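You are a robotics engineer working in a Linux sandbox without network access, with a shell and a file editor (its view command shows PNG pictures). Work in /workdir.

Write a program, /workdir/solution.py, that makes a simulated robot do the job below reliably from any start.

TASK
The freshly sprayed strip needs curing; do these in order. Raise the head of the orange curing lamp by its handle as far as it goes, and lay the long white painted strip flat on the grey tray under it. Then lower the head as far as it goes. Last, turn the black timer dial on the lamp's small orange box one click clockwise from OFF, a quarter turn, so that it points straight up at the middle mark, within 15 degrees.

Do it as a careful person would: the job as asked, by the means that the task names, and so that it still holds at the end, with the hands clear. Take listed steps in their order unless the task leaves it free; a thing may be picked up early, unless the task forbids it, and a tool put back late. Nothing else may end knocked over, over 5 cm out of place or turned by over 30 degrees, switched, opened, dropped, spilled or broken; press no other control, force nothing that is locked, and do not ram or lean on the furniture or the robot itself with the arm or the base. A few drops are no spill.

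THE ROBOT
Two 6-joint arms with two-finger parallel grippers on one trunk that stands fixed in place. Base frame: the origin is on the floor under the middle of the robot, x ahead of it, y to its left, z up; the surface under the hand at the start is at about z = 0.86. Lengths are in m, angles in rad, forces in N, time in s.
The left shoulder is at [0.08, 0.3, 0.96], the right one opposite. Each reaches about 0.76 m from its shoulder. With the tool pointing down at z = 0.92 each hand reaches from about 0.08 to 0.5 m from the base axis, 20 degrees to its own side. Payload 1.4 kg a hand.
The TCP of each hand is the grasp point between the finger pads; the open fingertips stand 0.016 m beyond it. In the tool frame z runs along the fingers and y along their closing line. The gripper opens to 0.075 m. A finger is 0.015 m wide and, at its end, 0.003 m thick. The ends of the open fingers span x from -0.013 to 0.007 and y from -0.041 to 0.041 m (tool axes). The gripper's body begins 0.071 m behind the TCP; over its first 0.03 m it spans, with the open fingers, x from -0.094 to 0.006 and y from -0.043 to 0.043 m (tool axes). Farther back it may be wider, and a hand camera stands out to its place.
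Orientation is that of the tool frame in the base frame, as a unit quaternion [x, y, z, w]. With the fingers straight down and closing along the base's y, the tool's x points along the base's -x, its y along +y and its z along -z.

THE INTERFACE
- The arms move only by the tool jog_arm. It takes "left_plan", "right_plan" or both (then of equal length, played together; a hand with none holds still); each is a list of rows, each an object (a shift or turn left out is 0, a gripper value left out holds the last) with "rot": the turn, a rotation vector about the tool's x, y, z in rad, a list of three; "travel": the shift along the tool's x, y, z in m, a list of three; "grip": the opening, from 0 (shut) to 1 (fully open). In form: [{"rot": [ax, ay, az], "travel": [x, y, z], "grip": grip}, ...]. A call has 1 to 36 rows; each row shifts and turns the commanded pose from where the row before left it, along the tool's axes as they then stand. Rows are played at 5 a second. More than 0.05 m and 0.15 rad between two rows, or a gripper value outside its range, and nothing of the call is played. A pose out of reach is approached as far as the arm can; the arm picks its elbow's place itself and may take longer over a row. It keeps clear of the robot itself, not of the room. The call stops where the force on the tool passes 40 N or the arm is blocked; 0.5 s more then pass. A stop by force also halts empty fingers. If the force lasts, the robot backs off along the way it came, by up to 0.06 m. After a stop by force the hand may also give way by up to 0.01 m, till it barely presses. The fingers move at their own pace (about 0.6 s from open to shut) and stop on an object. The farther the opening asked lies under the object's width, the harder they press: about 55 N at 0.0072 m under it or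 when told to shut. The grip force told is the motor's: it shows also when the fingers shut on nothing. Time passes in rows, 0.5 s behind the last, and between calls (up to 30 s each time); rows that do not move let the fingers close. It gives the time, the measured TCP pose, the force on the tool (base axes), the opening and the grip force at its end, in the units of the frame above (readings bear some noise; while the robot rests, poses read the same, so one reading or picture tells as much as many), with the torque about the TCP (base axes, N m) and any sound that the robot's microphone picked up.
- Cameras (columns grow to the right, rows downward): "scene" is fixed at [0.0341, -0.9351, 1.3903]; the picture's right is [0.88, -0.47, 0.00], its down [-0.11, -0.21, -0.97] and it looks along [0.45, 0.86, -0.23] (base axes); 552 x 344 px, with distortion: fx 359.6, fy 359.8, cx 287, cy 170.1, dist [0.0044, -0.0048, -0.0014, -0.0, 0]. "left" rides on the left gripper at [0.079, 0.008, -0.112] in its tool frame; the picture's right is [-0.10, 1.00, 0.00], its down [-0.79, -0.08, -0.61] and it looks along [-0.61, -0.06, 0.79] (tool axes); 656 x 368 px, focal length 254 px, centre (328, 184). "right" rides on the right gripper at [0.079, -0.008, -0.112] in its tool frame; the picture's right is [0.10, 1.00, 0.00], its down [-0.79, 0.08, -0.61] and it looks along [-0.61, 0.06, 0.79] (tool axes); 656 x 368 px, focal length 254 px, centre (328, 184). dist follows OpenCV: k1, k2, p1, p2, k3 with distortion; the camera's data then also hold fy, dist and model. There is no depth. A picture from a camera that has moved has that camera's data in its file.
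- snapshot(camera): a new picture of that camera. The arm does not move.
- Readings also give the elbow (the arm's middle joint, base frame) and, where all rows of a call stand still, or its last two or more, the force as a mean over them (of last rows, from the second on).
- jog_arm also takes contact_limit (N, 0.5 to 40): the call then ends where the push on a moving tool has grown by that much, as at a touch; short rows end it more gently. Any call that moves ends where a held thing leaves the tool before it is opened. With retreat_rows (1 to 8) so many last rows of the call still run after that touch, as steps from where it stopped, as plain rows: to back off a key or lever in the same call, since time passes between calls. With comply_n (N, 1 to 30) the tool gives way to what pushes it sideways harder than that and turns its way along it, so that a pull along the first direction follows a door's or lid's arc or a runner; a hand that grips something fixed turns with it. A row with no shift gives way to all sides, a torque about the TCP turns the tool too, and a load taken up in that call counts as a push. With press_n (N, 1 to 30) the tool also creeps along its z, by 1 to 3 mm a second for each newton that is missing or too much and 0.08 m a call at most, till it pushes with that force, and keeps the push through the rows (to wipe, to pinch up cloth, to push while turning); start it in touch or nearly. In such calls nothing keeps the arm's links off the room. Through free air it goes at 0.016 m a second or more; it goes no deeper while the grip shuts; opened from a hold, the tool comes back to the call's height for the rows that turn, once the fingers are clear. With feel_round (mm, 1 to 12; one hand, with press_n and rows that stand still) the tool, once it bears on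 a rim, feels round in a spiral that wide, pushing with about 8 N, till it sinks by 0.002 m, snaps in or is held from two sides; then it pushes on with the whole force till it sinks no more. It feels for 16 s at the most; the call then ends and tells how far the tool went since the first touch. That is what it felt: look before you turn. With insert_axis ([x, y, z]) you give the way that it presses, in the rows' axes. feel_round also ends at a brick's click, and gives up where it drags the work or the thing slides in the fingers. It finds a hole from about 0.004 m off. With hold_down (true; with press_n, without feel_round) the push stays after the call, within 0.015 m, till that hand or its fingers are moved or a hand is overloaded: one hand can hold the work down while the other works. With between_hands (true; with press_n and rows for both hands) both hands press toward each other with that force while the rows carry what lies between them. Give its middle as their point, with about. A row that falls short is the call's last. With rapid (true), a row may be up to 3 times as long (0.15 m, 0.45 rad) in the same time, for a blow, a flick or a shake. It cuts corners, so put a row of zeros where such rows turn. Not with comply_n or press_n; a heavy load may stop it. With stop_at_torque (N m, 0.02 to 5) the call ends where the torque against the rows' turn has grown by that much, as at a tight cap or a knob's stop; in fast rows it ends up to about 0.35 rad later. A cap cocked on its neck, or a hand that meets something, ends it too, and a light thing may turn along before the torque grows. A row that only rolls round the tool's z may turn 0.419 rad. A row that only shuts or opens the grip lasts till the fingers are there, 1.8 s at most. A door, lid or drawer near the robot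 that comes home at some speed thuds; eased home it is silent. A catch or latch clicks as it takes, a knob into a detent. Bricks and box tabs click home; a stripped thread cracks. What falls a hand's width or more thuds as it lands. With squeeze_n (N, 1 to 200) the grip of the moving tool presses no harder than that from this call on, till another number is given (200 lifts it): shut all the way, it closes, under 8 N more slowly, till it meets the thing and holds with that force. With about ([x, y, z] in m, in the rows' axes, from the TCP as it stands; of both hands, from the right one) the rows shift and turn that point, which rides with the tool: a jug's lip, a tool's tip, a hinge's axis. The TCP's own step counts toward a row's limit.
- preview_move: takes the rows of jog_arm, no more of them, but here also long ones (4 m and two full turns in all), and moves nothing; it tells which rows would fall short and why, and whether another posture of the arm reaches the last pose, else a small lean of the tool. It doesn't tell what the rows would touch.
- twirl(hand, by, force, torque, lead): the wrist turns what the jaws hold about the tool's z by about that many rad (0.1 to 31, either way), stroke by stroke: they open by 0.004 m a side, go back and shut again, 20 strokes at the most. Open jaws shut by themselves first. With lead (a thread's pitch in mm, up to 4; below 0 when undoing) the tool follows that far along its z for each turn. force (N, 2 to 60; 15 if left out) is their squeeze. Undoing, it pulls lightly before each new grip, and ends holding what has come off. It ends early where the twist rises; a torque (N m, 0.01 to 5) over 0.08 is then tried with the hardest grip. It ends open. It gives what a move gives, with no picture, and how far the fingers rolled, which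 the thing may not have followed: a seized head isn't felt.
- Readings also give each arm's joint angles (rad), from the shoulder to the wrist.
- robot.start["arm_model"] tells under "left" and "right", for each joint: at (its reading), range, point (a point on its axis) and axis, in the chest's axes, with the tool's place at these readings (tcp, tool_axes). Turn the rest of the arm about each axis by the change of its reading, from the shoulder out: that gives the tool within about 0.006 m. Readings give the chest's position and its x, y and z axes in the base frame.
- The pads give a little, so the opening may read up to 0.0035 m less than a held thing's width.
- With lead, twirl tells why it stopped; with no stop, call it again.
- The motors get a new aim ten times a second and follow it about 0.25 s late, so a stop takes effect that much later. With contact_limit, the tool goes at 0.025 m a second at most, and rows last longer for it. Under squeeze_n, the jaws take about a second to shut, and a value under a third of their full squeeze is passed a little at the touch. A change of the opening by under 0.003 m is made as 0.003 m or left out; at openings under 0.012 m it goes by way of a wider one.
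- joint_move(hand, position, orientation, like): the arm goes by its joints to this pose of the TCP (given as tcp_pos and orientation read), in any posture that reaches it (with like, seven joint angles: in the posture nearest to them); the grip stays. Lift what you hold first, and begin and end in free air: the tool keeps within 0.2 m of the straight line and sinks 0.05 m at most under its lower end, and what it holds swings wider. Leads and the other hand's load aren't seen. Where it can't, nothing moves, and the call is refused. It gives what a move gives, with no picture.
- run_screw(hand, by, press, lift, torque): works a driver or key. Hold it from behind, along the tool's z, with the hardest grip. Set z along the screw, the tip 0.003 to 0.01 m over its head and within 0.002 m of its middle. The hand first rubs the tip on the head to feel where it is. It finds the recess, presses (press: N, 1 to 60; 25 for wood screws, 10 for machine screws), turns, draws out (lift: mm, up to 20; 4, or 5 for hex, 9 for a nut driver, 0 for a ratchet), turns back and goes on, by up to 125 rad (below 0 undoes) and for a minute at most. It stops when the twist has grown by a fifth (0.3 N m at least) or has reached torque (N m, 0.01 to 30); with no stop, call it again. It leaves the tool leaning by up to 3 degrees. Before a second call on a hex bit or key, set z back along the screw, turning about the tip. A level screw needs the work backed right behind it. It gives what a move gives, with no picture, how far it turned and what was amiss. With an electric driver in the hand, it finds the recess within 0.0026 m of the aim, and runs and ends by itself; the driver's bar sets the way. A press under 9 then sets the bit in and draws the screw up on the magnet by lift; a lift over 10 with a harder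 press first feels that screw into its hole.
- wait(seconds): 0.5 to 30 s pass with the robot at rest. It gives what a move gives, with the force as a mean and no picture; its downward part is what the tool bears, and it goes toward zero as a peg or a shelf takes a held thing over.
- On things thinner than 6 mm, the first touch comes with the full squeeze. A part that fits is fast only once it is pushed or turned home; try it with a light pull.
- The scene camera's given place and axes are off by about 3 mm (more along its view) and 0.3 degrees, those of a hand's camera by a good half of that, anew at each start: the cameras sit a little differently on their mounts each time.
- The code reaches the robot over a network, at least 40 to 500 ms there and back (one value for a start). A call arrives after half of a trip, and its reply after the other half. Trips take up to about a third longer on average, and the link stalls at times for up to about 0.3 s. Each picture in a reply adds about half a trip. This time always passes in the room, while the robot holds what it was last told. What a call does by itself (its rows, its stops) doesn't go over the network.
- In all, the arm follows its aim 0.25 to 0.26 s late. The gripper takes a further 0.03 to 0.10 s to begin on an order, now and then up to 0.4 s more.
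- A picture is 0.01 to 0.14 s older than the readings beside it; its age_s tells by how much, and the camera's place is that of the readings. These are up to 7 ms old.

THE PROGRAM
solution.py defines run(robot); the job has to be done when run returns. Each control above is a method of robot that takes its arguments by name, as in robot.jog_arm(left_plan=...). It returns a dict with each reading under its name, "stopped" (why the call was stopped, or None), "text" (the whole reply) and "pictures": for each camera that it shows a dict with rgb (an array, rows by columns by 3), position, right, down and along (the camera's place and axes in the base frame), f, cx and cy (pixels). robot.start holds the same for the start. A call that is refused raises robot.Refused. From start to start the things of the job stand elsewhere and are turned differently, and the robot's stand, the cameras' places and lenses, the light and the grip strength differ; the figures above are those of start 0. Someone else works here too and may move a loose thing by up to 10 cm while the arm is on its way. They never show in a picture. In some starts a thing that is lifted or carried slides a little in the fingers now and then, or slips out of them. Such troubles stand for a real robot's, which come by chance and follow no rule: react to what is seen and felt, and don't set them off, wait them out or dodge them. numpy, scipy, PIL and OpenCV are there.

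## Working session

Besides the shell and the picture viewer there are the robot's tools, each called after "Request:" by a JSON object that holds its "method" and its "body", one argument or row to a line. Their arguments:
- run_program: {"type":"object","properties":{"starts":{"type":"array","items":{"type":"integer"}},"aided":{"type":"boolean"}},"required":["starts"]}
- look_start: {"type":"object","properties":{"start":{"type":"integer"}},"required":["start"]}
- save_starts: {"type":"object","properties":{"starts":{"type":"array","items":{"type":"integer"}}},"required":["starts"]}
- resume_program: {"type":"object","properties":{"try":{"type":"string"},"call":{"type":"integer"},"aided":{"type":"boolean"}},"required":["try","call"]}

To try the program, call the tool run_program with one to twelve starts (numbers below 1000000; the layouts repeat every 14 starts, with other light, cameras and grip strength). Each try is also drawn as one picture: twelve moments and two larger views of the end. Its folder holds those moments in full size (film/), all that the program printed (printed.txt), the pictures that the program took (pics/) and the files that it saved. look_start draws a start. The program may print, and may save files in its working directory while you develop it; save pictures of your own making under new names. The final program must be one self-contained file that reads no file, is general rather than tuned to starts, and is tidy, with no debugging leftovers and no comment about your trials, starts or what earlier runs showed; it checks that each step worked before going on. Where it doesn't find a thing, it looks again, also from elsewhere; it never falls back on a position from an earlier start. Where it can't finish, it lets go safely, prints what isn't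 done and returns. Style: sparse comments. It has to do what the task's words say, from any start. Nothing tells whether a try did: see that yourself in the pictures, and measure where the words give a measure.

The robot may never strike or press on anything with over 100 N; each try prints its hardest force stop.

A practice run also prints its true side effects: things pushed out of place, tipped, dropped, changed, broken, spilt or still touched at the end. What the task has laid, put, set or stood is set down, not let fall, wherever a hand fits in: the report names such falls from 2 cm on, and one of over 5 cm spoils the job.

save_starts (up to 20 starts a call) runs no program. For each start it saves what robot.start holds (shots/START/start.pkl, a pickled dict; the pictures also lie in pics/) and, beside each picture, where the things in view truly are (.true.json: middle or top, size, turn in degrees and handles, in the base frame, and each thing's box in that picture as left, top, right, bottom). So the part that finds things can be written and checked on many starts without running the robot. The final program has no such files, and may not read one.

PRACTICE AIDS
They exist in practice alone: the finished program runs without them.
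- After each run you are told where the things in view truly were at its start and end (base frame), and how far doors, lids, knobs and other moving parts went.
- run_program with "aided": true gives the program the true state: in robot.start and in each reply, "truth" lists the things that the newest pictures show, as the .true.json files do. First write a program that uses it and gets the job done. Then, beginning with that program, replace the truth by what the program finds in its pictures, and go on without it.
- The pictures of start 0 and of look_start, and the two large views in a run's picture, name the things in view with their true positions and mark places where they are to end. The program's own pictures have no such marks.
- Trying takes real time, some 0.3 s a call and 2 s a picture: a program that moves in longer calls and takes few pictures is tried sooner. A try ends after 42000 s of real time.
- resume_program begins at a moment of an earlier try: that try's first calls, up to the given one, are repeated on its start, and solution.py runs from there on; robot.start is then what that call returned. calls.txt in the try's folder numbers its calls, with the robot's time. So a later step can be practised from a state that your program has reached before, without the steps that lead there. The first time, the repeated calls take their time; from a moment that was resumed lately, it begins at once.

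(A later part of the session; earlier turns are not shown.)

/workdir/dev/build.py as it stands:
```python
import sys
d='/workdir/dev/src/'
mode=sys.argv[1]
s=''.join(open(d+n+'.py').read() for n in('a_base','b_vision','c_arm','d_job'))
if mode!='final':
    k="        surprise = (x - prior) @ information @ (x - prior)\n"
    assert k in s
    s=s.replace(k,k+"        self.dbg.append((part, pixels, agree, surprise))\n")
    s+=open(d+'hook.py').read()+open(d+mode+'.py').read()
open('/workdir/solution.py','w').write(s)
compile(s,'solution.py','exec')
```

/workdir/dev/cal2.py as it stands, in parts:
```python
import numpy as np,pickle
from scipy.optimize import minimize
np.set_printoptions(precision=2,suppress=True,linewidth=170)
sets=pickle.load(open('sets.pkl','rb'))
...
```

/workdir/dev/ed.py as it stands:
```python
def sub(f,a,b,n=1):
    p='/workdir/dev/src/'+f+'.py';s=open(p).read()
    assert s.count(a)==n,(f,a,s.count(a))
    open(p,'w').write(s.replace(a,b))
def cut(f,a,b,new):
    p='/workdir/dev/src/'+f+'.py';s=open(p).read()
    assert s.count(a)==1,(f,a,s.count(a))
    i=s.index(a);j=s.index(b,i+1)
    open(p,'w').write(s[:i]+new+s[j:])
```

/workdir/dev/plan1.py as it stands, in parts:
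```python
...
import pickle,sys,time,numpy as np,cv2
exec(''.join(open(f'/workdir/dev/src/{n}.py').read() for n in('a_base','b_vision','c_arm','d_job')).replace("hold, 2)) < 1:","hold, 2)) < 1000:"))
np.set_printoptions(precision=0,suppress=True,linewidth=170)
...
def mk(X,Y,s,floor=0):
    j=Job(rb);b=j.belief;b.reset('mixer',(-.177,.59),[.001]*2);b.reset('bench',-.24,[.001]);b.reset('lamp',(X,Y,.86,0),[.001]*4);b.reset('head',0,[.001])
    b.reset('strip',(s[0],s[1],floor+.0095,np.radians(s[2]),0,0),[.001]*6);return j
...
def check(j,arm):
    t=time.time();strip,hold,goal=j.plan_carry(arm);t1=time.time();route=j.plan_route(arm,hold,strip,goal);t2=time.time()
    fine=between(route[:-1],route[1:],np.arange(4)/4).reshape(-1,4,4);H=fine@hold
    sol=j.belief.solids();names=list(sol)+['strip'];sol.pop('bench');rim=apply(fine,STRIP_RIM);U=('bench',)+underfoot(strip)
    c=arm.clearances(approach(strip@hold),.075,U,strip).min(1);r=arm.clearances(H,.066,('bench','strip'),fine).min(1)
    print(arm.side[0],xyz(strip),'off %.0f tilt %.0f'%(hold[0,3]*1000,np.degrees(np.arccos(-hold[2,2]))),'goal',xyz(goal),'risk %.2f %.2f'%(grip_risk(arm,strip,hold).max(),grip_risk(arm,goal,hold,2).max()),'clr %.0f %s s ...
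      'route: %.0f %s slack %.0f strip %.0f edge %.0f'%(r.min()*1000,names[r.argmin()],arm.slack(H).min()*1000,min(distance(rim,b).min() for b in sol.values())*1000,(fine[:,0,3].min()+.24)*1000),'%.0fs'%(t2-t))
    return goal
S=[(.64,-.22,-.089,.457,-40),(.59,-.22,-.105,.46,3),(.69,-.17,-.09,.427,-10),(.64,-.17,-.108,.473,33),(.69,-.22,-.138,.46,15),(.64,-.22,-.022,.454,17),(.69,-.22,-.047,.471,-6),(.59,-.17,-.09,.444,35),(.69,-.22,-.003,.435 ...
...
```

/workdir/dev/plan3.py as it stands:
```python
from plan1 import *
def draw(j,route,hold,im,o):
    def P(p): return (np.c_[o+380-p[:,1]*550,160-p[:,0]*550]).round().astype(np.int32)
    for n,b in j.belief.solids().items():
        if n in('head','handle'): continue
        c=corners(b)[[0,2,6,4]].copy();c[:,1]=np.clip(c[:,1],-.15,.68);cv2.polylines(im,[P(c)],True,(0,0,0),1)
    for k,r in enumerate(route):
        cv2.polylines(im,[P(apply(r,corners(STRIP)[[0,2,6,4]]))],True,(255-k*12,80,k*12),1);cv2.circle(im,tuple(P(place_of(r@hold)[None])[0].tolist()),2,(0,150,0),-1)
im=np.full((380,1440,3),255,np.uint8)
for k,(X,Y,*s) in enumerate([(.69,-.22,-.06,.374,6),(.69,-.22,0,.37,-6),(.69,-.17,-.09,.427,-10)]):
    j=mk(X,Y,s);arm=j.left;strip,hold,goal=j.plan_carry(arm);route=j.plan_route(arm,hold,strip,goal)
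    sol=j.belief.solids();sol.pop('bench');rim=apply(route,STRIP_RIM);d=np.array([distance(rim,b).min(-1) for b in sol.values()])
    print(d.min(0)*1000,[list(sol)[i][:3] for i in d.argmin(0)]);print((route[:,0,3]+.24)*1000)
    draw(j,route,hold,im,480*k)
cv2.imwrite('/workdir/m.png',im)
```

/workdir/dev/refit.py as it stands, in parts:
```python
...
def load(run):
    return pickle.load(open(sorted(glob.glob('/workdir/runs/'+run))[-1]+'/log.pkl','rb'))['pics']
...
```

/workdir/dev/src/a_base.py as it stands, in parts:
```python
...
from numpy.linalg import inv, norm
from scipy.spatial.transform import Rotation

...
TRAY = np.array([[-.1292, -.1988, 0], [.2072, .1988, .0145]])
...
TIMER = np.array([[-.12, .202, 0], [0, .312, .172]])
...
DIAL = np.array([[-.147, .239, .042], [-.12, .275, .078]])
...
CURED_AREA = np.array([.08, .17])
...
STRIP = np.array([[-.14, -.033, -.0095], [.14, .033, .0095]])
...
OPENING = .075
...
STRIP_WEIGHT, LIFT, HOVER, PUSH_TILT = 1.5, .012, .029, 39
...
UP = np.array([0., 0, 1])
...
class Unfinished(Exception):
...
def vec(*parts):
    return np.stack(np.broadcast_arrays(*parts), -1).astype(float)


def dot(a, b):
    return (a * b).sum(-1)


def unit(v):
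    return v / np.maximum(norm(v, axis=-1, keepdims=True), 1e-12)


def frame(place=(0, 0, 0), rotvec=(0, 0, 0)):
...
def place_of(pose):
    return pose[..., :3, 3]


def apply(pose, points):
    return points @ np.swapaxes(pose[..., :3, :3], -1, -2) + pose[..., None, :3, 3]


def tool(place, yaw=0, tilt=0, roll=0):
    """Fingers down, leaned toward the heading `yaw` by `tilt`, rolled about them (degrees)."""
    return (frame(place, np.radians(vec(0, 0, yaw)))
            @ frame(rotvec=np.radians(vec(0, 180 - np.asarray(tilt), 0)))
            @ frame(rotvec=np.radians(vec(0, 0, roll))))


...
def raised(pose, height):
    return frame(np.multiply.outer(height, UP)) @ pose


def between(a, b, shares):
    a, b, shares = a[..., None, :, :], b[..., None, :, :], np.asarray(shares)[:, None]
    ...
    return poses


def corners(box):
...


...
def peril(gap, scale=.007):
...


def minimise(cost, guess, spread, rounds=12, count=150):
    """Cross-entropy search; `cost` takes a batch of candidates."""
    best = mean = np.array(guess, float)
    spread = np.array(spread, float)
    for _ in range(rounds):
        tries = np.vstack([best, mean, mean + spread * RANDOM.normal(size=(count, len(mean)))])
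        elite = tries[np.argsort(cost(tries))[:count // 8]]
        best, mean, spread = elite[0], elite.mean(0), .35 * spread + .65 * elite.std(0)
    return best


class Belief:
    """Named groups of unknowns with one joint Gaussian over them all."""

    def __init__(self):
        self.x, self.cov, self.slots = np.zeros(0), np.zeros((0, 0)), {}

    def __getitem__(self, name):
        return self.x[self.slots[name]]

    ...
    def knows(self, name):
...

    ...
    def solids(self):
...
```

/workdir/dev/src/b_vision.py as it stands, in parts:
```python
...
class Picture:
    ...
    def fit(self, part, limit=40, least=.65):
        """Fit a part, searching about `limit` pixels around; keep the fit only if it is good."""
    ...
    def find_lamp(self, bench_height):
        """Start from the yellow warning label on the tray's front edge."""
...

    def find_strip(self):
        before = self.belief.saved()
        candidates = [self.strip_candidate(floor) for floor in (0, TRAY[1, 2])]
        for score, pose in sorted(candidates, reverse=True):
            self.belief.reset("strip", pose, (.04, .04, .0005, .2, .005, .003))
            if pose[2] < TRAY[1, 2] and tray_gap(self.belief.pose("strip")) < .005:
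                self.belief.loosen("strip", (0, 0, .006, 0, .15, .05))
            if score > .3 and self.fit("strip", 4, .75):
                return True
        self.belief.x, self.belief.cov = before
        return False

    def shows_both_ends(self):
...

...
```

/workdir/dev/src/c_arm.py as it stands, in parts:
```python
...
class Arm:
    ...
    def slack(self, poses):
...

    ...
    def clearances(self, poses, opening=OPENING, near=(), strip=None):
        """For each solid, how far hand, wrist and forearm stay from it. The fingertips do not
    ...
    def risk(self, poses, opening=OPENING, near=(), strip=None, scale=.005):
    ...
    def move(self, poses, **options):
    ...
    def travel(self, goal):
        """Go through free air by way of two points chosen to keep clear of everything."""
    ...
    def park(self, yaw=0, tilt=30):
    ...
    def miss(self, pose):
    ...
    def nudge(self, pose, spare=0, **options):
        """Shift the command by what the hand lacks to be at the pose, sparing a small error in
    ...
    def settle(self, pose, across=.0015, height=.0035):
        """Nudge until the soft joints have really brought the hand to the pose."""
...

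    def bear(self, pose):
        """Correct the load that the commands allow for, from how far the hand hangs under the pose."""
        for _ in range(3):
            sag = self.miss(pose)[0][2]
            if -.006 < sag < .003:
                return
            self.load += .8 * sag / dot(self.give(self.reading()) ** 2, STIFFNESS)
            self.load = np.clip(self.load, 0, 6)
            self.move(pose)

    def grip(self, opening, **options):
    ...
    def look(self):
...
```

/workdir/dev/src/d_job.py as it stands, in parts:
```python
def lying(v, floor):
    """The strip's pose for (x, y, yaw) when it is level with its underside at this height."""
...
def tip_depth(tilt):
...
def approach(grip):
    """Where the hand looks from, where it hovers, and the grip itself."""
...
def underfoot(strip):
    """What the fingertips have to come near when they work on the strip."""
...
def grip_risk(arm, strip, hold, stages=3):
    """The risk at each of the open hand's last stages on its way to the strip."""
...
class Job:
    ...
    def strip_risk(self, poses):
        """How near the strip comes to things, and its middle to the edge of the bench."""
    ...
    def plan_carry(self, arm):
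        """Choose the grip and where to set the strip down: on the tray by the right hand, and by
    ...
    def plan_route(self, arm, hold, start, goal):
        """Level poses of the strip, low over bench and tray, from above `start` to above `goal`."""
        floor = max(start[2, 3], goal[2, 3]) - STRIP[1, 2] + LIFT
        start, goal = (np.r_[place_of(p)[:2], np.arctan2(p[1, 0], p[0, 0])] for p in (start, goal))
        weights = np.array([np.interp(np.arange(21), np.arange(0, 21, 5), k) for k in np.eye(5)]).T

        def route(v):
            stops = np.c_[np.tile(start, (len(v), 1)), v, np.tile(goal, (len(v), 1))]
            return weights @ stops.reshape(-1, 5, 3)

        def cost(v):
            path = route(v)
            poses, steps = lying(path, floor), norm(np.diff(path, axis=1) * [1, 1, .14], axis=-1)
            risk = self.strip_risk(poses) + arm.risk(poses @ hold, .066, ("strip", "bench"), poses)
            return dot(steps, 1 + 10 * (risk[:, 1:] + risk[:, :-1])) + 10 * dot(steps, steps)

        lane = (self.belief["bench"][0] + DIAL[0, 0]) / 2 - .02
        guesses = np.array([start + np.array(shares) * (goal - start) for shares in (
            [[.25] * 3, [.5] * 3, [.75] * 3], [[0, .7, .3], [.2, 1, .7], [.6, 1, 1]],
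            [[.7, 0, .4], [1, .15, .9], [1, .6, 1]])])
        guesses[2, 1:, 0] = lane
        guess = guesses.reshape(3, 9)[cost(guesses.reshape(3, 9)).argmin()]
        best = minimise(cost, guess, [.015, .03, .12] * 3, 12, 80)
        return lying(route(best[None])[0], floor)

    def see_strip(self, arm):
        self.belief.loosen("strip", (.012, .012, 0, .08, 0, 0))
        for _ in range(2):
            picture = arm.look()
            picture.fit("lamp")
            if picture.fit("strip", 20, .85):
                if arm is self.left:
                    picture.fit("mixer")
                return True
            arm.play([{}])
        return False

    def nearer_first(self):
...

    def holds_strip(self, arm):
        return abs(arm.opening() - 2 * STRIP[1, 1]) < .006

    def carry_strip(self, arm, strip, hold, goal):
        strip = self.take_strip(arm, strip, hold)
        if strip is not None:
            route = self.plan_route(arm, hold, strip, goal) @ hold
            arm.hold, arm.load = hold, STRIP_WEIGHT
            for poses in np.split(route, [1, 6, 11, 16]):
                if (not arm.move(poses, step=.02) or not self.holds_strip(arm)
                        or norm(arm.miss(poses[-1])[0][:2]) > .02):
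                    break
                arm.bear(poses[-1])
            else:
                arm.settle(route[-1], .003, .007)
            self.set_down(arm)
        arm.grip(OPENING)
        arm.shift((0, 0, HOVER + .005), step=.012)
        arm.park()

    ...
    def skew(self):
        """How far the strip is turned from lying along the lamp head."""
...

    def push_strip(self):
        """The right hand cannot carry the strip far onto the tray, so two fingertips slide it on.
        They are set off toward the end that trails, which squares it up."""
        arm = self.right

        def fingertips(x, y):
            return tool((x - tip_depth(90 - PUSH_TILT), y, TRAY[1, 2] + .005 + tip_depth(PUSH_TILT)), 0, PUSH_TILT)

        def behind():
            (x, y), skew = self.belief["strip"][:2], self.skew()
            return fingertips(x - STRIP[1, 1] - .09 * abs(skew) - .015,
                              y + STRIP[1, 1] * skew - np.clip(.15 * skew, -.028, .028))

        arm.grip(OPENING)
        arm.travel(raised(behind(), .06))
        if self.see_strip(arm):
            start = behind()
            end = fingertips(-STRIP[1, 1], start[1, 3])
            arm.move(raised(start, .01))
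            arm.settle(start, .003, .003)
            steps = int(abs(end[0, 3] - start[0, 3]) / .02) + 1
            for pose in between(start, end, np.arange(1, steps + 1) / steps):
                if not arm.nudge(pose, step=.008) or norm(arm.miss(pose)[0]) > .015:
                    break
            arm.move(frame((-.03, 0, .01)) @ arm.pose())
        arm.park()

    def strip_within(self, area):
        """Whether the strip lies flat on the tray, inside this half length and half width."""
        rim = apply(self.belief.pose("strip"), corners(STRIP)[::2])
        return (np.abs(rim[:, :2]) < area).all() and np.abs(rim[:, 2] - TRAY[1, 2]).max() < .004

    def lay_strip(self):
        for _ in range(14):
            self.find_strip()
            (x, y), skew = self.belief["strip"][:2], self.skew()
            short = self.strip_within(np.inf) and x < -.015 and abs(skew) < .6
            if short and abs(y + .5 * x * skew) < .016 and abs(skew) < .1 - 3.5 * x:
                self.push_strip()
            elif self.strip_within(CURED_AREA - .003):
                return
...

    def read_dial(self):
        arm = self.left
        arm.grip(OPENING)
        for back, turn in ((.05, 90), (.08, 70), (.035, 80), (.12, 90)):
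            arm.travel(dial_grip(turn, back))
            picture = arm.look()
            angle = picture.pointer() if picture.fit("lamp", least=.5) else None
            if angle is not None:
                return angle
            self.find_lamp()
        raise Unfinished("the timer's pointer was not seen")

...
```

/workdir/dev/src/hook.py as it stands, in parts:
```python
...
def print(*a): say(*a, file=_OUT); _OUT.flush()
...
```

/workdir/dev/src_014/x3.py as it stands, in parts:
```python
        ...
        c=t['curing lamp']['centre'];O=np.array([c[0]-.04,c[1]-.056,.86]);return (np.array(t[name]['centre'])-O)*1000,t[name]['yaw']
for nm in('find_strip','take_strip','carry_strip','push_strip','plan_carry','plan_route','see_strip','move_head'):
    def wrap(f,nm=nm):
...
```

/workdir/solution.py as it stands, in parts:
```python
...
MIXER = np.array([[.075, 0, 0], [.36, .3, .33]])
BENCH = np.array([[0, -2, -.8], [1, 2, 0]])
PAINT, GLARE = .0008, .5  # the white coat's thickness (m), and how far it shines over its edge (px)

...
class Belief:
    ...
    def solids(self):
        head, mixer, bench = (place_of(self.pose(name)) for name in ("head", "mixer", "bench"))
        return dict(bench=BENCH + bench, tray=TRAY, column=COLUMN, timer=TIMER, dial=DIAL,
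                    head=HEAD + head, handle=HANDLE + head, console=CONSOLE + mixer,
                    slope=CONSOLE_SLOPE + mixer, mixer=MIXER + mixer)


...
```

View /workdir/m.png

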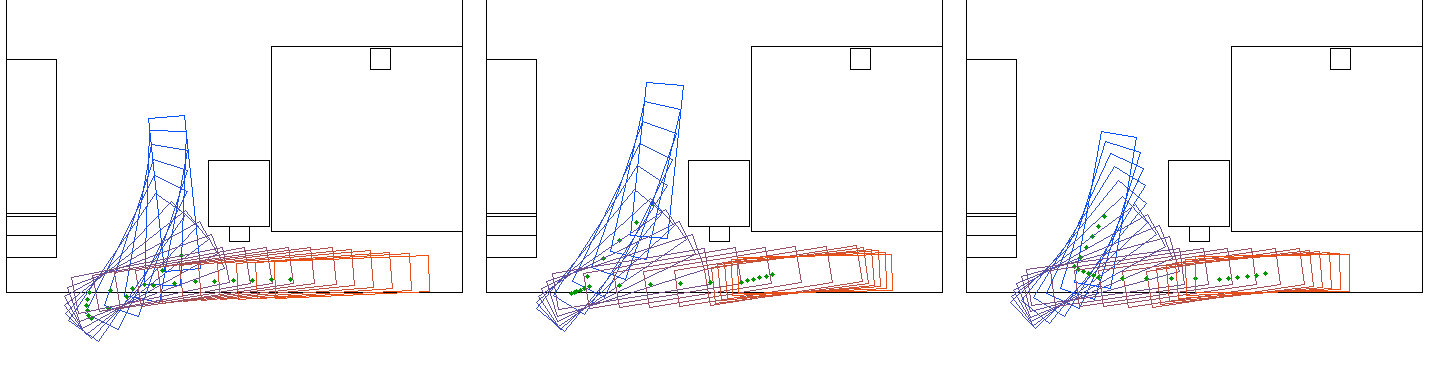

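```bash
cd /workdir/dev; python3 - <<'E'
from ed import *
sub('a_base','from scipy.spatial','from scipy.optimize import minimize\nfrom scipy.spatial')
sub('a_base','def minimise(','def explore(')
sub('c_arm','minimise(','explore(')
sub('d_job','minimise(','explore(',3)
sub('a_base','''class Belief:''','''def descend(cost, guess, scale):
    """Follow the slope of a batch cost to its nearest minimum."""
    def value_and_slope(u):
        values = cost(guess + scale * np.vstack([u, u + .01 * np.eye(len(u))]))
        return values[0], (values[1:] - values[0]) / .01

    found = minimize(value_and_slope, 0 * guess, jac=True, method="L-BFGS-B", options={"maxfun": 50})
    return guess + scale * found.x


class Belief:''')
cut('d_job','        weights = np.array([np.interp','    def see_strip','''        weights = np.array([np.interp(np.arange(49), np.arange(0, 49, 8), k) for k in np.eye(7)]).T

        def route(v):
            stops = np.c_[np.tile(start, (len(v), 1)), v, np.tile(goal, (len(v), 1))]
            return weights @ stops.reshape(-1, 7, 3)

        def cost(v):
            path = route(v)
            poses, steps = lying(path, floor), norm(np.diff(path, axis=1) * [1, 1, .14], axis=-1)
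            hand = arm.risk(poses[:, ::2] @ hold, .066, ("strip", "bench"), poses[:, ::2])
            return steps.sum(1) + 50 * dot(steps, steps) + 10 * (self.strip_risk(poses).mean(1) + hand.mean(1))

        even = np.linspace(0, 1, 7)[1:-1]
        guesses = start + (goal - start) * np.array([
            vec(even, even, even), vec([0, 0, .2, .4, .7], [.4, .8, 1, 1, 1], even),
            vec([.5, 1, 1, 1, 1], [-.1, -.1, .1, .4, .7], [.1, .4, .8, 1, 1])])
        guesses[2, 2:, 0] = (self.belief["bench"][0] + DIAL[0, 0]) / 2 - .02
        guesses = guesses.reshape(3, -1)
        best = descend(cost, guesses[cost(guesses).argmin()], np.tile([.01, .015, .06], 5))
        return lying(route(best[None])[0, ::2], floor)

''')
sub('d_job','np.split(route, [1, 6, 11, 16])','np.split(route, [1, 7, 13, 19])')
E
time python3 plan1.py r; python3 plan3.py
```

```text
0.64 -0.22 l [-89. 457. -40.] off 7 tilt 30 goal [-206.  137.  -89.] risk 0.05 0.03 clr 15 console slack 72 route: 15 console slack 24 strip 17 edge 24 5s
           r [-206.  137.   91.] off -6 tilt 32 goal [-91.   3.  87.] risk 0.00 0.11 clr 30 strip slack 111 route: 17 tray slack 21 strip 12 edge 34 4s
0.59 -0.22 l [-105.  460.    3.] off -6 tilt 26 goal [-202.  105.  -90.] risk 0.00 0.02 clr 33 strip slack 141 route: 16 dial slack 35 strip 16 edge 25 5s
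           r [-202.  105.   90.] off -5 tilt 30 goal [-48.   1.  89.] risk 0.00 0.06 clr 32 tray slack 120 route: 17 tray slack 26 strip 12 edge 38 4s
0.69 -0.17 l [-90. 427. -10.] off -12 tilt 32 goal [-206.  124.  -89.] risk 0.00 0.03 clr 29 strip slack 70 route: 15 dial slack 25 strip 15 edge 25 4s
           r [-206.  124.   91.] off -31 tilt 39 goal [-102.   12.   78.] risk 0.01 0.27 clr 24 strip slack 75 route: 17 tray slack 15 strip 12 edge 34 4s
0.64 -0.17 l [-108.  473.   33.] off -7 tilt 27 goal [-202.  105.  -90.] risk 0.00 0.02 clr 33 strip slack 94 route: 16 dial slack 34 strip 13 edge 25 5s
0.69 -0.22 l [-138.  460.   15.] off -15 tilt 34 goal [-210.  147.  -89.] risk 0.01 0.05 clr 26 strip slack 115 route: 13 dial slack 22 strip 15 edge 26 4s
           r [-210.  147.   91.] off -27 tilt 39 goal [-103.   14.   76.] risk 0.01 0.30 clr 22 strip slack 80 route: 17 tray slack 14 strip 12 edge 30 3s
0.64 -0.22 l [-22. 454.  17.] off -17 tilt 34 goal [-203.  107.  -89.] risk 0.00 0.02 clr 28 strip slack 50 route: 14 dial slack 33 strip 13 edge 26 6s
0.69 -0.22 l [-47. 471.  -6.] off -23 tilt 36 goal [-209.  135.  -89.] risk 0.01 0.05 clr 26 strip slack 53 route: 13 dial slack 23 strip 15 edge 26 5s
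0.59 -0.17 l [-90. 444.  35.] off -3 tilt 25 goal [-200.   87.  -90.] risk 0.00 0.02 clr 33 strip slack 110 route: 16 dial slack 49 strip 15 edge 25 5s
           r [-200.   87.   90.] off -7 tilt 31 goal [-48.   0.  89.] risk 0.00 0.06 clr 29 tray slack 126 route: 17 tray slack 26 strip 12 edge 40 4s
0.69 -0.22 l [ -3. 435.  13.] off -48 tilt 40 goal [-206.   99.  -89.] risk 0.01 0.04 clr 28 strip slack 36 route: 14 dial slack 28 strip 11 edge 27 4s
0.69 -0.22 l [-60. 374.   6.] off -113 tilt 40 goal [-213.  109.  -87.] risk 0.24 0.11 clr 7 timer slack 131 route: 8 timer slack 71 strip 11 edge 24 4s
0.69 -0.22 l [ 60. 440.  13.] off -104 tilt 40 goal [-210.   59.  -88.] risk 0.01 0.04 clr 27 timer slack 28 route: 16 dial slack 24 strip 11 edge 27 4s
0.69 -0.22 l [ 90. 440.  13.] off -113 tilt 44 goal [-211.   54.  -87.] risk 0.04 0.07 clr 18 bench slack 23 route: 17 dial slack 19 strip 11 edge 27 5s
0.69 -0.17 l [-200.  460.   15.] off -11 tilt 32 goal [-206.  125.  -89.] risk 0.00 0.03 clr 30 strip slack 166 route: 15 dial slack 24 strip 15 edge 25 4s
0.69 -0.17 l [-215.  300.  -90.] off -15 tilt 33 goal [-206.  120.  -89.] risk 0.02 0.03 clr 21 timer slack 87 route: 16 dial slack 22 strip 23 edge 25 6s
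0.69 -0.22 l [  0. 370.  -6.] off -78 tilt 38 goal [-206.   82.  -89.] risk 0.81 0.06 clr 1 timer slack 55 route: 6 timer slack 31 strip 11 edge 24 5s
0.64 -0.22 l [-60. 540.   5.] off -117 tilt 40 goal [-211.   60.  -87.] risk 2.30 0.06 clr -2 console slack 171 route: 5 console slack 30 strip -31 edge 25 4s
[23. 42. 45. 43. 38. 34. 31. 30. 32. 30. 24. 13. 22. 15. 21. 26. 27. 29. 30. 27. 25. 29. 34. 39. 43.] ['tim', 'tim', 'tim', 'tim', 'tim', 'tim', 'tim', 'tim', 'tim', 'tim', 'tim', 'tim', 'dia', 'dia', 'dia', 'dia', 'dia', 'dia', 'tra', 'tra', 'tra', 'tra', 'tra', 'tra', 'tra']
[180. 163. 146. 130. 113.  96.  80.  63.  47.  40.  34.  28.  22.  25.  28.  31.  34.  33.  33.  32.  32.  31.  30.  29.  28.]
[25. 35. 41. 41. 38. 31. 30. 31. 33. 21. 21. 15. 28. 13. 19. 25. 28. 29. 31. 28. 23. 28. 32. 37. 35.] ['tim', 'tim', 'tim', 'tim', 'tim', 'tim', 'tim', 'tim', 'tim', 'tim', 'tim', 'tim', 'tim', 'dia', 'dia', 'dia', 'dia', 'dia', 'dia', 'tra', 'tra', 'tra', 'tra', 'tra', 'dia']
[240. 217. 193. 170. 147. 124. 102.  80.  58.  50.  41.  32.  24.  26.  29.  31.  33.  32.  31.  30.  28.  30.  31.  32.  33.]
[65. 59. 49. 45. 42. 37. 33. 31. 29. 26. 25. 20. 28. 18. 18. 25. 30. 29. 30. 30. 25. 29. 33. 36. 30.] ['tim', 'tim', 'tim', 'tim', 'tim', 'tim', 'tim', 'tim', 'tim', 'tim', 'tim', 'tim', 'tim', 'dia', 'dia', 'dia', 'dia', 'dia', 'dia', 'tra', 'tra', 'tra', 'tra', 'dia', 'dia']
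[150. 139. 128. 116. 105.  94.  83.  71.  60.  52.  44.  37.  29.  29.  30.  31.  32.  30.  29.  27.  25.  28.  30.  32.  34.]
real	1m37.452s
user	1m23.931s
sys	0m13.173s
```

View /workdir/m.png

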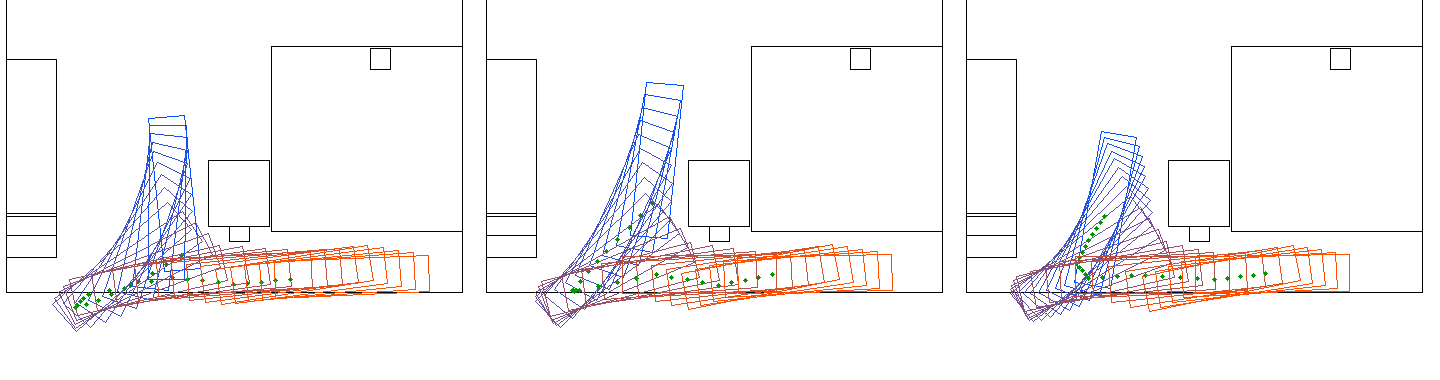

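```bash
cd /workdir/dev; python3 - <<'E'
from ed import *
cut('d_job','''        def cost(v):
            path = route(v)''','    def see_strip','''        def cost(v):
            path = route(v)
            poses, steps = lying(path, floor), norm(np.diff(path, axis=1) * [1, 1, .14], axis=-1)
            hand = arm.risk(poses[:, ::2] @ hold, .066, ("strip", "bench"), poses[:, ::2])
            risk = self.strip_risk(poses)[:, 1:] + hand.repeat(2, 1)[:, 1:-1]
            return dot(steps, 1 + 50 * steps) + 10 * dot(steps + .01, risk)

        even = np.linspace(0, 1, 7)[1:-1]
        guesses = start + (goal - start) * np.array([
            vec(even, even, even), vec([0, 0, .2, .4, .7], [.4, .8, 1, 1, 1], even),
            vec(0, [0, 0, .1, .4, .7], [.1, .4, .8, 1, 1])])
        lane = (self.belief["bench"][0] + DIAL[0, 0]) / 2 - .02
        guesses[2, :, 0] = start[0] + (lane - start[0]) * np.array([.5, 1, 1, 1, 1])
        guesses = guesses.reshape(3, -1)
        for guess in guesses[cost(guesses).argsort()]:
            poses = lying(route(descend(cost, guess, np.tile([.01, .015, .06], 5))[None])[0], floor)
            if self.strip_risk(poses).max() < self.strip_risk(poses[0]) + .6:
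                return poses[::2]

''')
E
python3 - <<'E'
import os;os.chdir('/workdir/dev');import sys;sys.path.insert(0,'.')
from plan1 import *
for X,Y,*s in [S[0],S[2],S[9],S[11],S[-1],(.64,-.22,-.06,.52,5),(.64,-.22,-.2,.52,35),(.64,-.22,-.2,.38,-35),(.64,-.22,-.14,.39,-10),(.59,-.22,-.2,.12,-89)]:
    print(X,Y,end=' ');j=mk(X,Y,s);g=check(j,j.left)
for X,Y,*s in [(.69,-.22,-.21,.24,-89),(.69,-.22,-.21,.04,-89),(.59,-.22,-.21,.0,-89),(.69,-.17,-.21,.2,-89),(.69,-.17,-.21,.02,-89)]:
    print(X,Y,end=' ');j=mk(X,Y,s);g=check(j,j.right)
E
```

```text
0.64 -0.22 l [-89. 457. -40.] off 7 tilt 30 goal [-206.  137.  -89.] risk 0.05 0.03 clr 15 console slack 72 route: 14 dial slack 25 strip 17 edge 24 3s
0.69 -0.17 l [-90. 427. -10.] off -12 tilt 32 goal [-206.  124.  -89.] risk 0.00 0.03 clr 29 strip slack 70 route: 15 dial slack 25 strip 17 edge 25 5s
0.69 -0.22 l [-60. 374.   6.] off -113 tilt 40 goal [-213.   78.  -87.] risk 0.21 0.09 clr 8 timer slack 132 route: 9 timer slack 60 strip 12 edge 24 4s
0.69 -0.22 l [ 90. 440.  13.] off -113 tilt 44 goal [-209.  162.  -88.] risk 0.04 0.11 clr 17 bench slack 24 route: 21 slope slack 20 strip 11 edge 26 4s
0.64 -0.22 l [-60. 540.   5.] off -117 tilt 40 goal [-212.   63.  -87.] risk 2.30 0.08 clr -2 console slack 171 route: 5 console slack 75 strip 5 edge 27 4s
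0.64 -0.22 l [-60. 520.   5.] off -30 tilt 33 goal [-203.  101.  -89.] risk 0.38 0.02 clr 7 mixer slack 111 route: 12 mixer slack 36 strip 16 edge 27 4s
0.64 -0.22 l [-200.  520.   35.] off -14 tilt 32 goal [-204.  114.  -89.] risk 0.02 0.02 clr 20 console slack 160 route: 13 dial slack 29 strip -16 edge 26 5s
0.64 -0.22 l [-200.  380.  -35.] off -9 tilt 31 goal [-204.  120.  -89.] risk 0.00 0.02 clr 31 strip slack 175 route: 15 dial slack 26 strip -16 edge 19 5s
0.64 -0.22 l [-140.  390.  -10.] off -25 tilt 33 goal [-203.  103.  -89.] risk 0.05 0.02 clr 15 timer slack 160 route: 16 dial slack 33 strip 16 edge 26 5s
0.59 -0.22 l [-200.  120.  -89.] off -8 tilt 30 goal [-203.  100.  -90.] risk 0.03 0.02 clr 18 dial slack 55 route: 21 dial slack 39 strip 25 edge 35 4s
0.69 -0.22 r [-210.  240.   91.] off -31 tilt 39 goal [-102.   14.   76.] risk 0.04 0.30 clr 20 timer slack 59 route: 17 tray slack 14 strip 12 edge 30 3s
0.69 -0.22 r [-210.   40.   91.] off -26 tilt 39 goal [-103.   14.   76.] risk 0.02 0.30 clr 22 strip slack 75 route: 17 tray slack 14 strip 12 edge 30 4s
0.59 -0.22 r [-210.    0.   91.] off -5 tilt 30 goal [-48.   1.  89.] risk 0.00 0.06 clr 32 strip slack 86 route: 17 tray slack 23 strip 12 edge 30 3s
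0.69 -0.17 r [-210.  200.   91.] off -32 tilt 39 goal [-102.   11.   78.] risk 0.01 0.26 clr 24 strip slack 56 route: 17 tray slack 14 strip 12 edge 30 4s
0.69 -0.17 r [-210.   20.   91.] off -31 tilt 39 goal [-102.   11.   78.] risk 0.01 0.27 clr 24 strip slack 83 route: 17 tray slack 14 strip 12 edge 30 5s
```

```bash
cd /workdir/dev; python3 - <<'E'
from ed import *
sub('d_job','''                return poses[::2]

''','''                return poses[::2]
        raise Unfinished("there is no room to carry the strip")

''')
sub('d_job',"hold, 2)) < 1:","hold, 2)) < .7:")
cut('d_job','    def find_strip','    def holds_strip','''    def on_tray(self):
        return self.belief.knows("strip") and self.belief["strip"][2] > TRAY[1, 2]

    def glance(self, arm, yaw, tilt):
        """Look for the strip anew. Over the tray the hand tips up, or its fingers hide the ends."""
        arm.park(-arm.sign * yaw, tilt + 12 * (self.on_tray() and arm is self.right))
        picture = arm.look()
        if not picture.fit("lamp") and yaw == 0:
            self.find_lamp()
        if arm is self.left:
            picture.fit("mixer")
        return picture if picture.find_strip() else None

    def find_strip(self):
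        for yaw, tilt in ((0, 30), (30, 35), (-25, 30), (15, 15), (50, 35)):
            for arm in self.nearer_first():
                picture = self.glance(arm, yaw, tilt)
                if picture and (picture.shows_both_ends() or self.glance(arm, yaw + 8, tilt + 3)):
                    return
        raise Unfinished("the strip was not found")

    def take_strip(self, arm, strip, hold):
        """Close the hand on the strip, looking again on the way down. Returns where it lay."""
        arm.grip(OPENING)
        arm.travel(approach(strip @ hold)[0])
        for _ in range(4):
            if not self.see_strip(arm):
                return None
            seen = self.belief.pose("strip")
            seen = seen @ frame(rotvec=np.pi * UP * (dot(seen[:3, 0], strip[:3, 0]) < 0))
            change, strip = np.abs(apply(seen, STRIP) - apply(strip, STRIP)).max(), seen
            hover = raised(strip @ hold, HOVER)
            if change > .02 or grip_risk(arm, strip, hold, 2).max() > 1.2:
                return None
            if change < .002 and norm(arm.miss(hover)[0] * [1, 1, .4]) < .0025:
                break
            if not arm.settle(hover):
                break
        if (norm(arm.miss(hover)[0][:2]) < .004
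                and all(arm.nudge(raised(strip @ hold, height)) for height in (.018, .009, .001))
                and arm.settle(strip @ hold, .0025, .004)):
            arm.grip(0)
            return strip if self.holds_strip(arm) else None
        arm.margin += .003
        arm.move(arm.pose())
        return None

''')
cut('d_job','    def push_strip','    def read_dial','''    def push_strip(self):
        """The right hand cannot carry the strip far onto the tray, so two fingertips slide it on.
        They are set off toward the end that trails, which squares it up."""
        arm = self.right

        def fingertips(x, y):
            place = (x - tip_depth(90 - PUSH_TILT), y, TRAY[1, 2] + .005 + tip_depth(PUSH_TILT))
            return tool(place, 0, PUSH_TILT)

        def behind():
            (x, y), skew = self.belief["strip"][:2], self.skew()
            return fingertips(x - STRIP[1, 1] - .09 * abs(skew) - .015,
                              y + STRIP[1, 1] * skew - np.clip(.15 * skew, -.028, .028))

        arm.grip(OPENING)
        arm.travel(raised(behind(), .06))
        if self.see_strip(arm):
            arm.sweep(behind(), fingertips(-STRIP[1, 1], behind()[1, 3]))
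        arm.park()
        return True

    def shove_strip(self, arm, spot, way, length):
        """Slide the strip with the shut fingertips from a spot on its side; spot and way are in its
        own frame. False if the hand has no room for that."""
        tips = np.add(spot, .002 * UP) + np.outer([-.022, -.012, length - .006], way)
        strips = self.belief.pose("strip") @ frame(np.outer([0, 0, length + .006], way))[:, None]
        near = underfoot(strips)

        def stages(v):
            return tool(apply(self.belief.pose("strip"), tips)[:, None], *v.T) @ frame((0, 0, -.012))

        def cost(v):
            poses = stages(v)
            return (arm.risk(poses, 0, near[1:], strips).sum(0) + (v[:, 1] / 90) ** 2
                    + arm.risk(raised(poses[0], .06), 0) + peril(arm.slack(poses).min(0), .012))

        options = np.array([explore(cost, (0, 40, roll), (20, 10, 25)) for roll in (-80, 0, 80)])
        best = options[[cost(options).argmin()]]
        if arm.risk(stages(best), 0, near, strips).max() > .7:
            return False
        arm.grip(0)
        arm.travel(raised(stages(best)[0, 0], .06))
        if self.see_strip(arm):
            arm.sweep(*stages(best)[::2, 0])
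        arm.park()
        arm.grip(OPENING)
        return True

    def centre_strip(self, aside):
        way = np.array([-np.sign(aside * self.belief.pose("strip")[1, 0]), 0, 0])
        return self.shove_strip(self.right, -way * STRIP[1], way, min(abs(aside), .07))

    def free_strip(self):
        """Slide it off the timer or the mixer, toward the middle of the gap between them."""
        strip = self.belief.pose("strip")
        off = strip[1, 3] - (TIMER[1, 1] + self.belief["mixer"][1]) / 2
        way, ahead = np.array([0, -np.sign(off * strip[1, 1]), 0]), np.sign(strip[0, 0])
        return any(self.shove_strip(self.left, (-back * ahead, 0, 0) - way * STRIP[1], way, .035)
                   for back in (.03, .07, .115))

    def strip_within(self, area):
        """Whether the strip lies flat on the tray, inside this half length and half width."""
        rim = apply(self.belief.pose("strip"), corners(STRIP)[::2])
        return (np.abs(rim[:, :2]) < area).all() and np.abs(rim[:, 2] - TRAY[1, 2]).max() < .004

    def advance_strip(self):
        """One move that brings the strip nearer to its place. False if none is needed or possible."""
        (x, y), skew = self.belief["strip"][:2], self.skew()
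        level = self.strip_within(np.inf) and abs(skew) < .6
        short, aside = level and x < -.015, y + .5 * min(x, 0) * skew
        if short and abs(aside) < .016 and abs(skew) < .1 - 3.5 * x:
            return self.push_strip()
        if self.strip_within(CURED_AREA - .003):
            return False
        if level and abs(aside) > .016 and x > -.085 and self.centre_strip(aside):
            return True
        for arm in self.nearer_first():
            plan = self.plan_carry(arm)
            if plan:
                self.carry_strip(arm, *plan)
                return True
        if y > TIMER[1, 1]:
            return self.free_strip()
        return level and abs(aside) > .016 and self.centre_strip(aside) or short and self.push_strip()

    def lay_strip(self):
        self.find_strip()
        for _ in range(14):
            if not self.advance_strip():
                break
            self.find_strip()
        self.left.margin = self.right.margin = 0
        if not self.strip_within(CURED_AREA + .045):
            raise Unfinished("the strip does not lie on the tray under the head")

''')
sub('c_arm','''    def bear(self''','''    def sweep(self, start, end):
        """Come down at `start`, push along to `end` for as long as the hand follows, and back off."""
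        self.move(raised(start, .01))
        way = place_of(end) - place_of(start)
        steps = int(norm(way) / .02) + 1
        if self.settle(start, .003, .003):
            for pose in between(start, end, np.arange(1, steps + 1) / steps):
                if not self.nudge(pose, step=.008) or norm(self.miss(pose)[0]) > .015:
                    break
            self.move(frame(.005 * UP - .02 * unit(way)) @ self.pose())
        self.move(raised(self.pose(), .035))

    def bear(self''')
sub('x4',"'push_strip',","'push_strip','shove_strip','free_strip',")
E
sed -i 's/hold, 2)) < 1:/hold, 2)) < .7:/' plan1.py
cat > plan4.py <<'E'
from plan1 import *
def probe(j):
    def mkarm(arm):
        arm.grip=lambda *a,**k:0;arm.travel=lambda *a,**k:0;arm.park=lambda *a,**k:0
        def sweep(a,b):
            P=np.array([a,b]);names=list(j.belief.solids())+['strip'];c=arm.clearances(a,0,underfoot(j.belief.pose('strip')));z=a[:3,2]
            print('   start',place_of(a)*1000,'end',place_of(b)*1000,'head %.0f tilt %.0f'%(np.degrees(np.arctan2(z[1],z[0])),np.degrees(np.arccos(-z[2]))),'x',a[:3,0]*10,'slack',arm.slack(P)*1000,'clr %.0f %s'%(c.min()*1000,names[c.argmin()]),'tip gap %.0f'%(1000*arm.clearances(a,0)[-1]),end=' ')
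        arm.sweep=sweep
    mkarm(j.left);mkarm(j.right);j.see_strip=lambda a:True
for X,Y,*s in [(.69,-.17,-.055,-.056,72),(.69,-.17,0,-.065,88),(.69,-.22,0,-.06,90),(.69,-.17,-.04,.05,78),(.69,-.22,0,.04,90),(.59,-.17,.03,.05,90),(.59,-.17,.03,-.07,90),(.64,-.17,0,-.07,90),(.64,-.22,-.06,.05,-88),(.69,-.17,.03,-.05,90)]:
    j=mk(X,Y,s,.0145);probe(j);t=time.time();print(X,Y,s,end='');print(j.centre_strip(s[1]),'%.1fs'%(time.time()-t))
for X,Y,*s in [(.69,-.22,0,.37,-6),(.64,-.22,-.06,.54,5),(.69,-.22,-.06,.355,0),(.69,-.22,.03,.36,0),(.59,-.22,.03,.545,0),(.69,-.22,-.03,.535,180)]:
    j=mk(X,Y,s);probe(j);t=time.time();print(X,Y,s,end='');print(j.free_strip(),'%.1fs'%(time.time()-t))
E
python3 plan4.py
```

```text
0.69 -0.17 [-0.055, -0.056, 72]   start [-111. -210.   36.] end [ -89. -141.   36.] head -2 tilt 30 x [-8.  3. -5.] slack [59. 46.] clr 20 bench tip gap 18 True 2.0s
0.69 -0.17 [0, -0.065, 88]   start [ -15. -227.   34.] end [ -12. -146.   34.] head 3 tilt 48 x [-7.  0. -7.] slack [37. 45.] clr 19 bench tip gap 17 True 2.0s
0.69 -0.22 [0, -0.06, 90]   start [  -9. -222.   34.] end [  -9. -146.   34.] head -1 tilt 49 x [-6. -2. -7.] slack [34. 47.] clr 19 bench tip gap 16 True 2.1s
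0.69 -0.17 [-0.04, 0.05, 78]False 2.1s
0.69 -0.22 [0, 0.04, 90]False 2.1s
0.59 -0.17 [0.03, 0.05, 90]   start [ 24. 205.  34.] end [ 24. 139.  34.] head 49 tilt 51 x [-9.  3. -4.] slack [23. 44.] clr 5 timer tip gap 4 True 2.1s
0.59 -0.17 [0.03, -0.07, 90]   start [  23. -232.   36.] end [  23. -146.   36.] head 3 tilt 36 x [-8.  0. -6.] slack [47. 58.] clr 20 bench tip gap 18 True 2.1s
0.64 -0.17 [0, -0.07, 90]   start [  -8. -232.   35.] end [  -8. -146.   35.] head 2 tilt 40 x [-8. -0. -6.] slack [45. 56.] clr 19 bench tip gap 17 True 2.1s
0.64 -0.22 [-0.06, 0.05, -88]False 2.1s
0.69 -0.17 [0.03, -0.05, 90]   start [  22. -212.   35.] end [  22. -146.   35.] head -1 tilt 44 x [ 2. 10.  2.] slack [36. 36.] clr 21 bench tip gap 14 True 1.8s
0.69 -0.22 [0, 0.37, -6]   start [-81. 327.  21.] end [-76. 378.  21.] head -39 tilt 38 x [-9. -1. -5.] slack [35. 37.] clr 6 timer tip gap 10 True 3.1s
0.64 -0.22 [-0.06, 0.54, 5]   start [-187.  584.   20.] end [-183.  534.   20.] head 3 tilt 42 x [-7.  3. -6.] slack [154. 155.] clr 3 console tip gap 15 True 5.3s
0.69 -0.22 [-0.06, 0.355, 0]   start [-140.  299.   18.] end [-140.  350.   18.] head 5 tilt 58 x [-5. -1. -8.] slack [133. 146.] clr 3 timer tip gap 16 True 3.4s
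0.69 -0.22 [0.03, 0.36, 0]False 5.3s
0.59 -0.22 [0.03, 0.545, 0]False 4.9s
0.69 -0.22 [-0.03, 0.535, 180]False 4.7s
```

```bash
cd /workdir/dev; python3 - <<'E'
import json,glob,numpy as np
for s in range(14):
    T={}
    for f in glob.glob(f'../shots/{s}/pics/*.true.json'):
        d=json.load(open(f));d=d if isinstance(d,list) else d.get('things',d)
        for t in d: T[t['name']]=t
    if s==0:
        for k,t in T.items(): print(k,{a:b for a,b in t.items() if a not in('name','box')})
    g=[t for k,t in T.items() if k.startswith('goal')]
    def pos(t): return np.array(t.get('middle') or t.get('top'))
    if not g: print(s,'no goal');continue
    o=pos(g[0])
    print(s,o,[(k[:9],((pos(t)-o)*1000).round().tolist(),t.get('turn')) for k,t in T.items() if 'filler' in k or 'booth' in k and len(k)<14])
E
```

```text
curing lamp head {'centre': [0.679, -0.22, 1.206], 'handles': [[0.525, -0.22, 1.2]], 'moves': 'slides', 'axis': [0.0, 0.0, -1.0], 'now': 0.055, 'shut_open': [0.0, 0.1]}
sprayed toe strip {'centre': [0.551, 0.237, 0.869], 'size': [0.28, 0.066, 0.019], 'yaw': 140.0, 'tilt': 0, 'foot_top_z': [0.86, 0.879]}
curing tray {'top': [0.64, -0.22, 0.875], 'size': [0.34, 0.16], 'yaw': -90.0}
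curing timer {'centre': [0.509, 0.037, 0.92], 'handles': [[0.503, 0.037, 0.92]], 'moves': 'turns', 'axis': [1.0, 0.0, 0.0], 'pivot': [0.52, 0.037, 0.92], 'now': -0.0, 'shut_open': [0.0, 180.0]}
bare filler strip {'centre': [0.56, -0.56, 0.869], 'size': [0.28, 0.066, 0.019], 'yaw': -180.0, 'tilt': 0, 'foot_top_z': [0.86, 0.879]}
curing lamp {'centre': [0.68, -0.164, 1.127], 'size': [0.512, 0.34, 0.535], 'yaw': -90.0, 'tilt': 0, 'foot_top_z': [0.86, 1.395]}
paint mixer {'centre': [0.64, 0.52, 0.995], 'size': [0.3, 0.36, 0.27], 'yaw': -90.0, 'tilt': 0, 'foot_top_z': [0.86, 1.13]}
standoff drawer {'centre': [0.573, -0.5, 0.674], 'handles': [[0.374, -0.5, 0.672]], 'moves': 'slides', 'axis': [-1.0, 0.0, 0.0], 'now': 0.0, 'shut_open': [0.0, 0.32]}
brush drawer {'centre': [0.573, 0.1, 0.674], 'handles': [[0.374, 0.1, 0.672]], 'moves': 'slides', 'axis': [-1.0, 0.0, 0.0], 'now': 0.0, 'shut_open': [0.0, 0.32]}
paint mixer lid {'centre': [0.678, 0.52, 1.14], 'handles': [[0.57, 0.52, 1.178]], 'moves': 'turns', 'axis': [0.0, 1.0, 0.0], 'pivot': [0.822, 0.52, 1.139], 'now': -0.0, 'shut_open': [0.0, 100.0]}
0 no goal
1 no goal
2 no goal
3 no goal
4 no goal
5 no goal
6 no goal
7 no goal
8 no goal
9 no goal
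10 no goal
11 no goal
12 no goal
13 no goal
```

```bash
cd /workdir/dev; python3 - <<'E'
import json,glob,numpy as np
for s in range(14):
    T={}
    for f in glob.glob(f'../shots/{s}/pics/*.true.json'):
        d=json.load(open(f));d=d if isinstance(d,list) else d.get('things',d)
        for t in d: T[t['name']]=t
    o=np.array(T['curing tray']['top'])
    print(s,o,[(k[:9],((np.array(t['centre'])-o)*1000).round()[:2].tolist(),t.get('yaw')) for k,t in T.items() if 'strip' in k or 'booth' in k and len(k)<14])
E
```

```text
0 [ 0.64  -0.22   0.875] [('sprayed t', [-89.0, 457.0], 140.0), ('bare fill', [-80.0, -340.0], -180.0)]
1 [ 0.59  -0.22   0.875] [('sprayed t', [-105.0, 460.0], -177.0), ('bare fill', [-80.0, -340.0], -180.0)]
2 [ 0.69  -0.17   0.875] [('sprayed t', [-90.0, 427.0], -10.0), ('bare fill', [-80.0, -340.0], -180.0)]
3 [ 0.64  -0.22   0.875] [('sprayed t', [-108.0, 473.0], 33.0), ('bare fill', [-80.0, -340.0], -180.0)]
4 [ 0.64  -0.22   0.875] [('sprayed t', [-67.0, 439.0], 144.0), ('bare fill', [-80.0, -340.0], -180.0)]
5 [ 0.69  -0.17   0.875] [('sprayed t', [-138.0, 460.0], 15.0), ('bare fill', [-80.0, -340.0], -180.0)]
6 [ 0.64  -0.17   0.875] [('sprayed t', [-22.0, 454.0], -163.0), ('bare fill', [-80.0, -340.0], -180.0)]
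7 [ 0.69  -0.17   0.875] [('sprayed t', [-47.0, 471.0], 174.0), ('bare fill', [-80.0, -340.0], -180.0)]
8 [ 0.69  -0.17   0.875] [('sprayed t', [-100.0, 455.0], -170.0), ('bare fill', [-80.0, -340.0], -180.0)]
9 [ 0.59  -0.17   0.875] [('sprayed t', [-90.0, 444.0], 35.0), ('bare fill', [-80.0, -340.0], -180.0)]
10 [ 0.64  -0.22   0.875] [('sprayed t', [-109.0, 460.0], 147.0), ('bare fill', [-80.0, -340.0], -180.0)]
11 [ 0.69  -0.22   0.875] [('sprayed t', [-3.0, 435.0], -167.0), ('bare fill', [-80.0, -340.0], -180.0)]Traceback (most recent call last):
  File "<stdin>", line 7, in <module>
KeyError: 'curing tray'
```

```bash
cd /workdir/dev; python3 - <<'E'
from ed import *
sub('d_job','[-.022, -.012, length - .006]','[-.017, -.012, length - .006]')
sub('a_base','''PAINT, GLARE''','''BESIDE = np.array([[-.25, -.6, 0], [.3, -.29, .03]])  # kept free for what lies right of the lamp
PAINT, GLARE''')
sub('a_base','mixer=MIXER + mixer)','mixer=MIXER + mixer, beside=BESIDE)')
E
grep -n "for nm in" src/x4.py | cut -c1-200; python3 build.py x4; python3 -m pyflakes ../solution.py 2>&1 | head
```

```text
1:for nm in('find_strip','take_strip','carry_strip','push_strip','shove_strip','free_strip','plan_carry','plan_route','move_head','set_timer','read_dial','set_down','heave'):
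python3.13: No module named pyflakes
```

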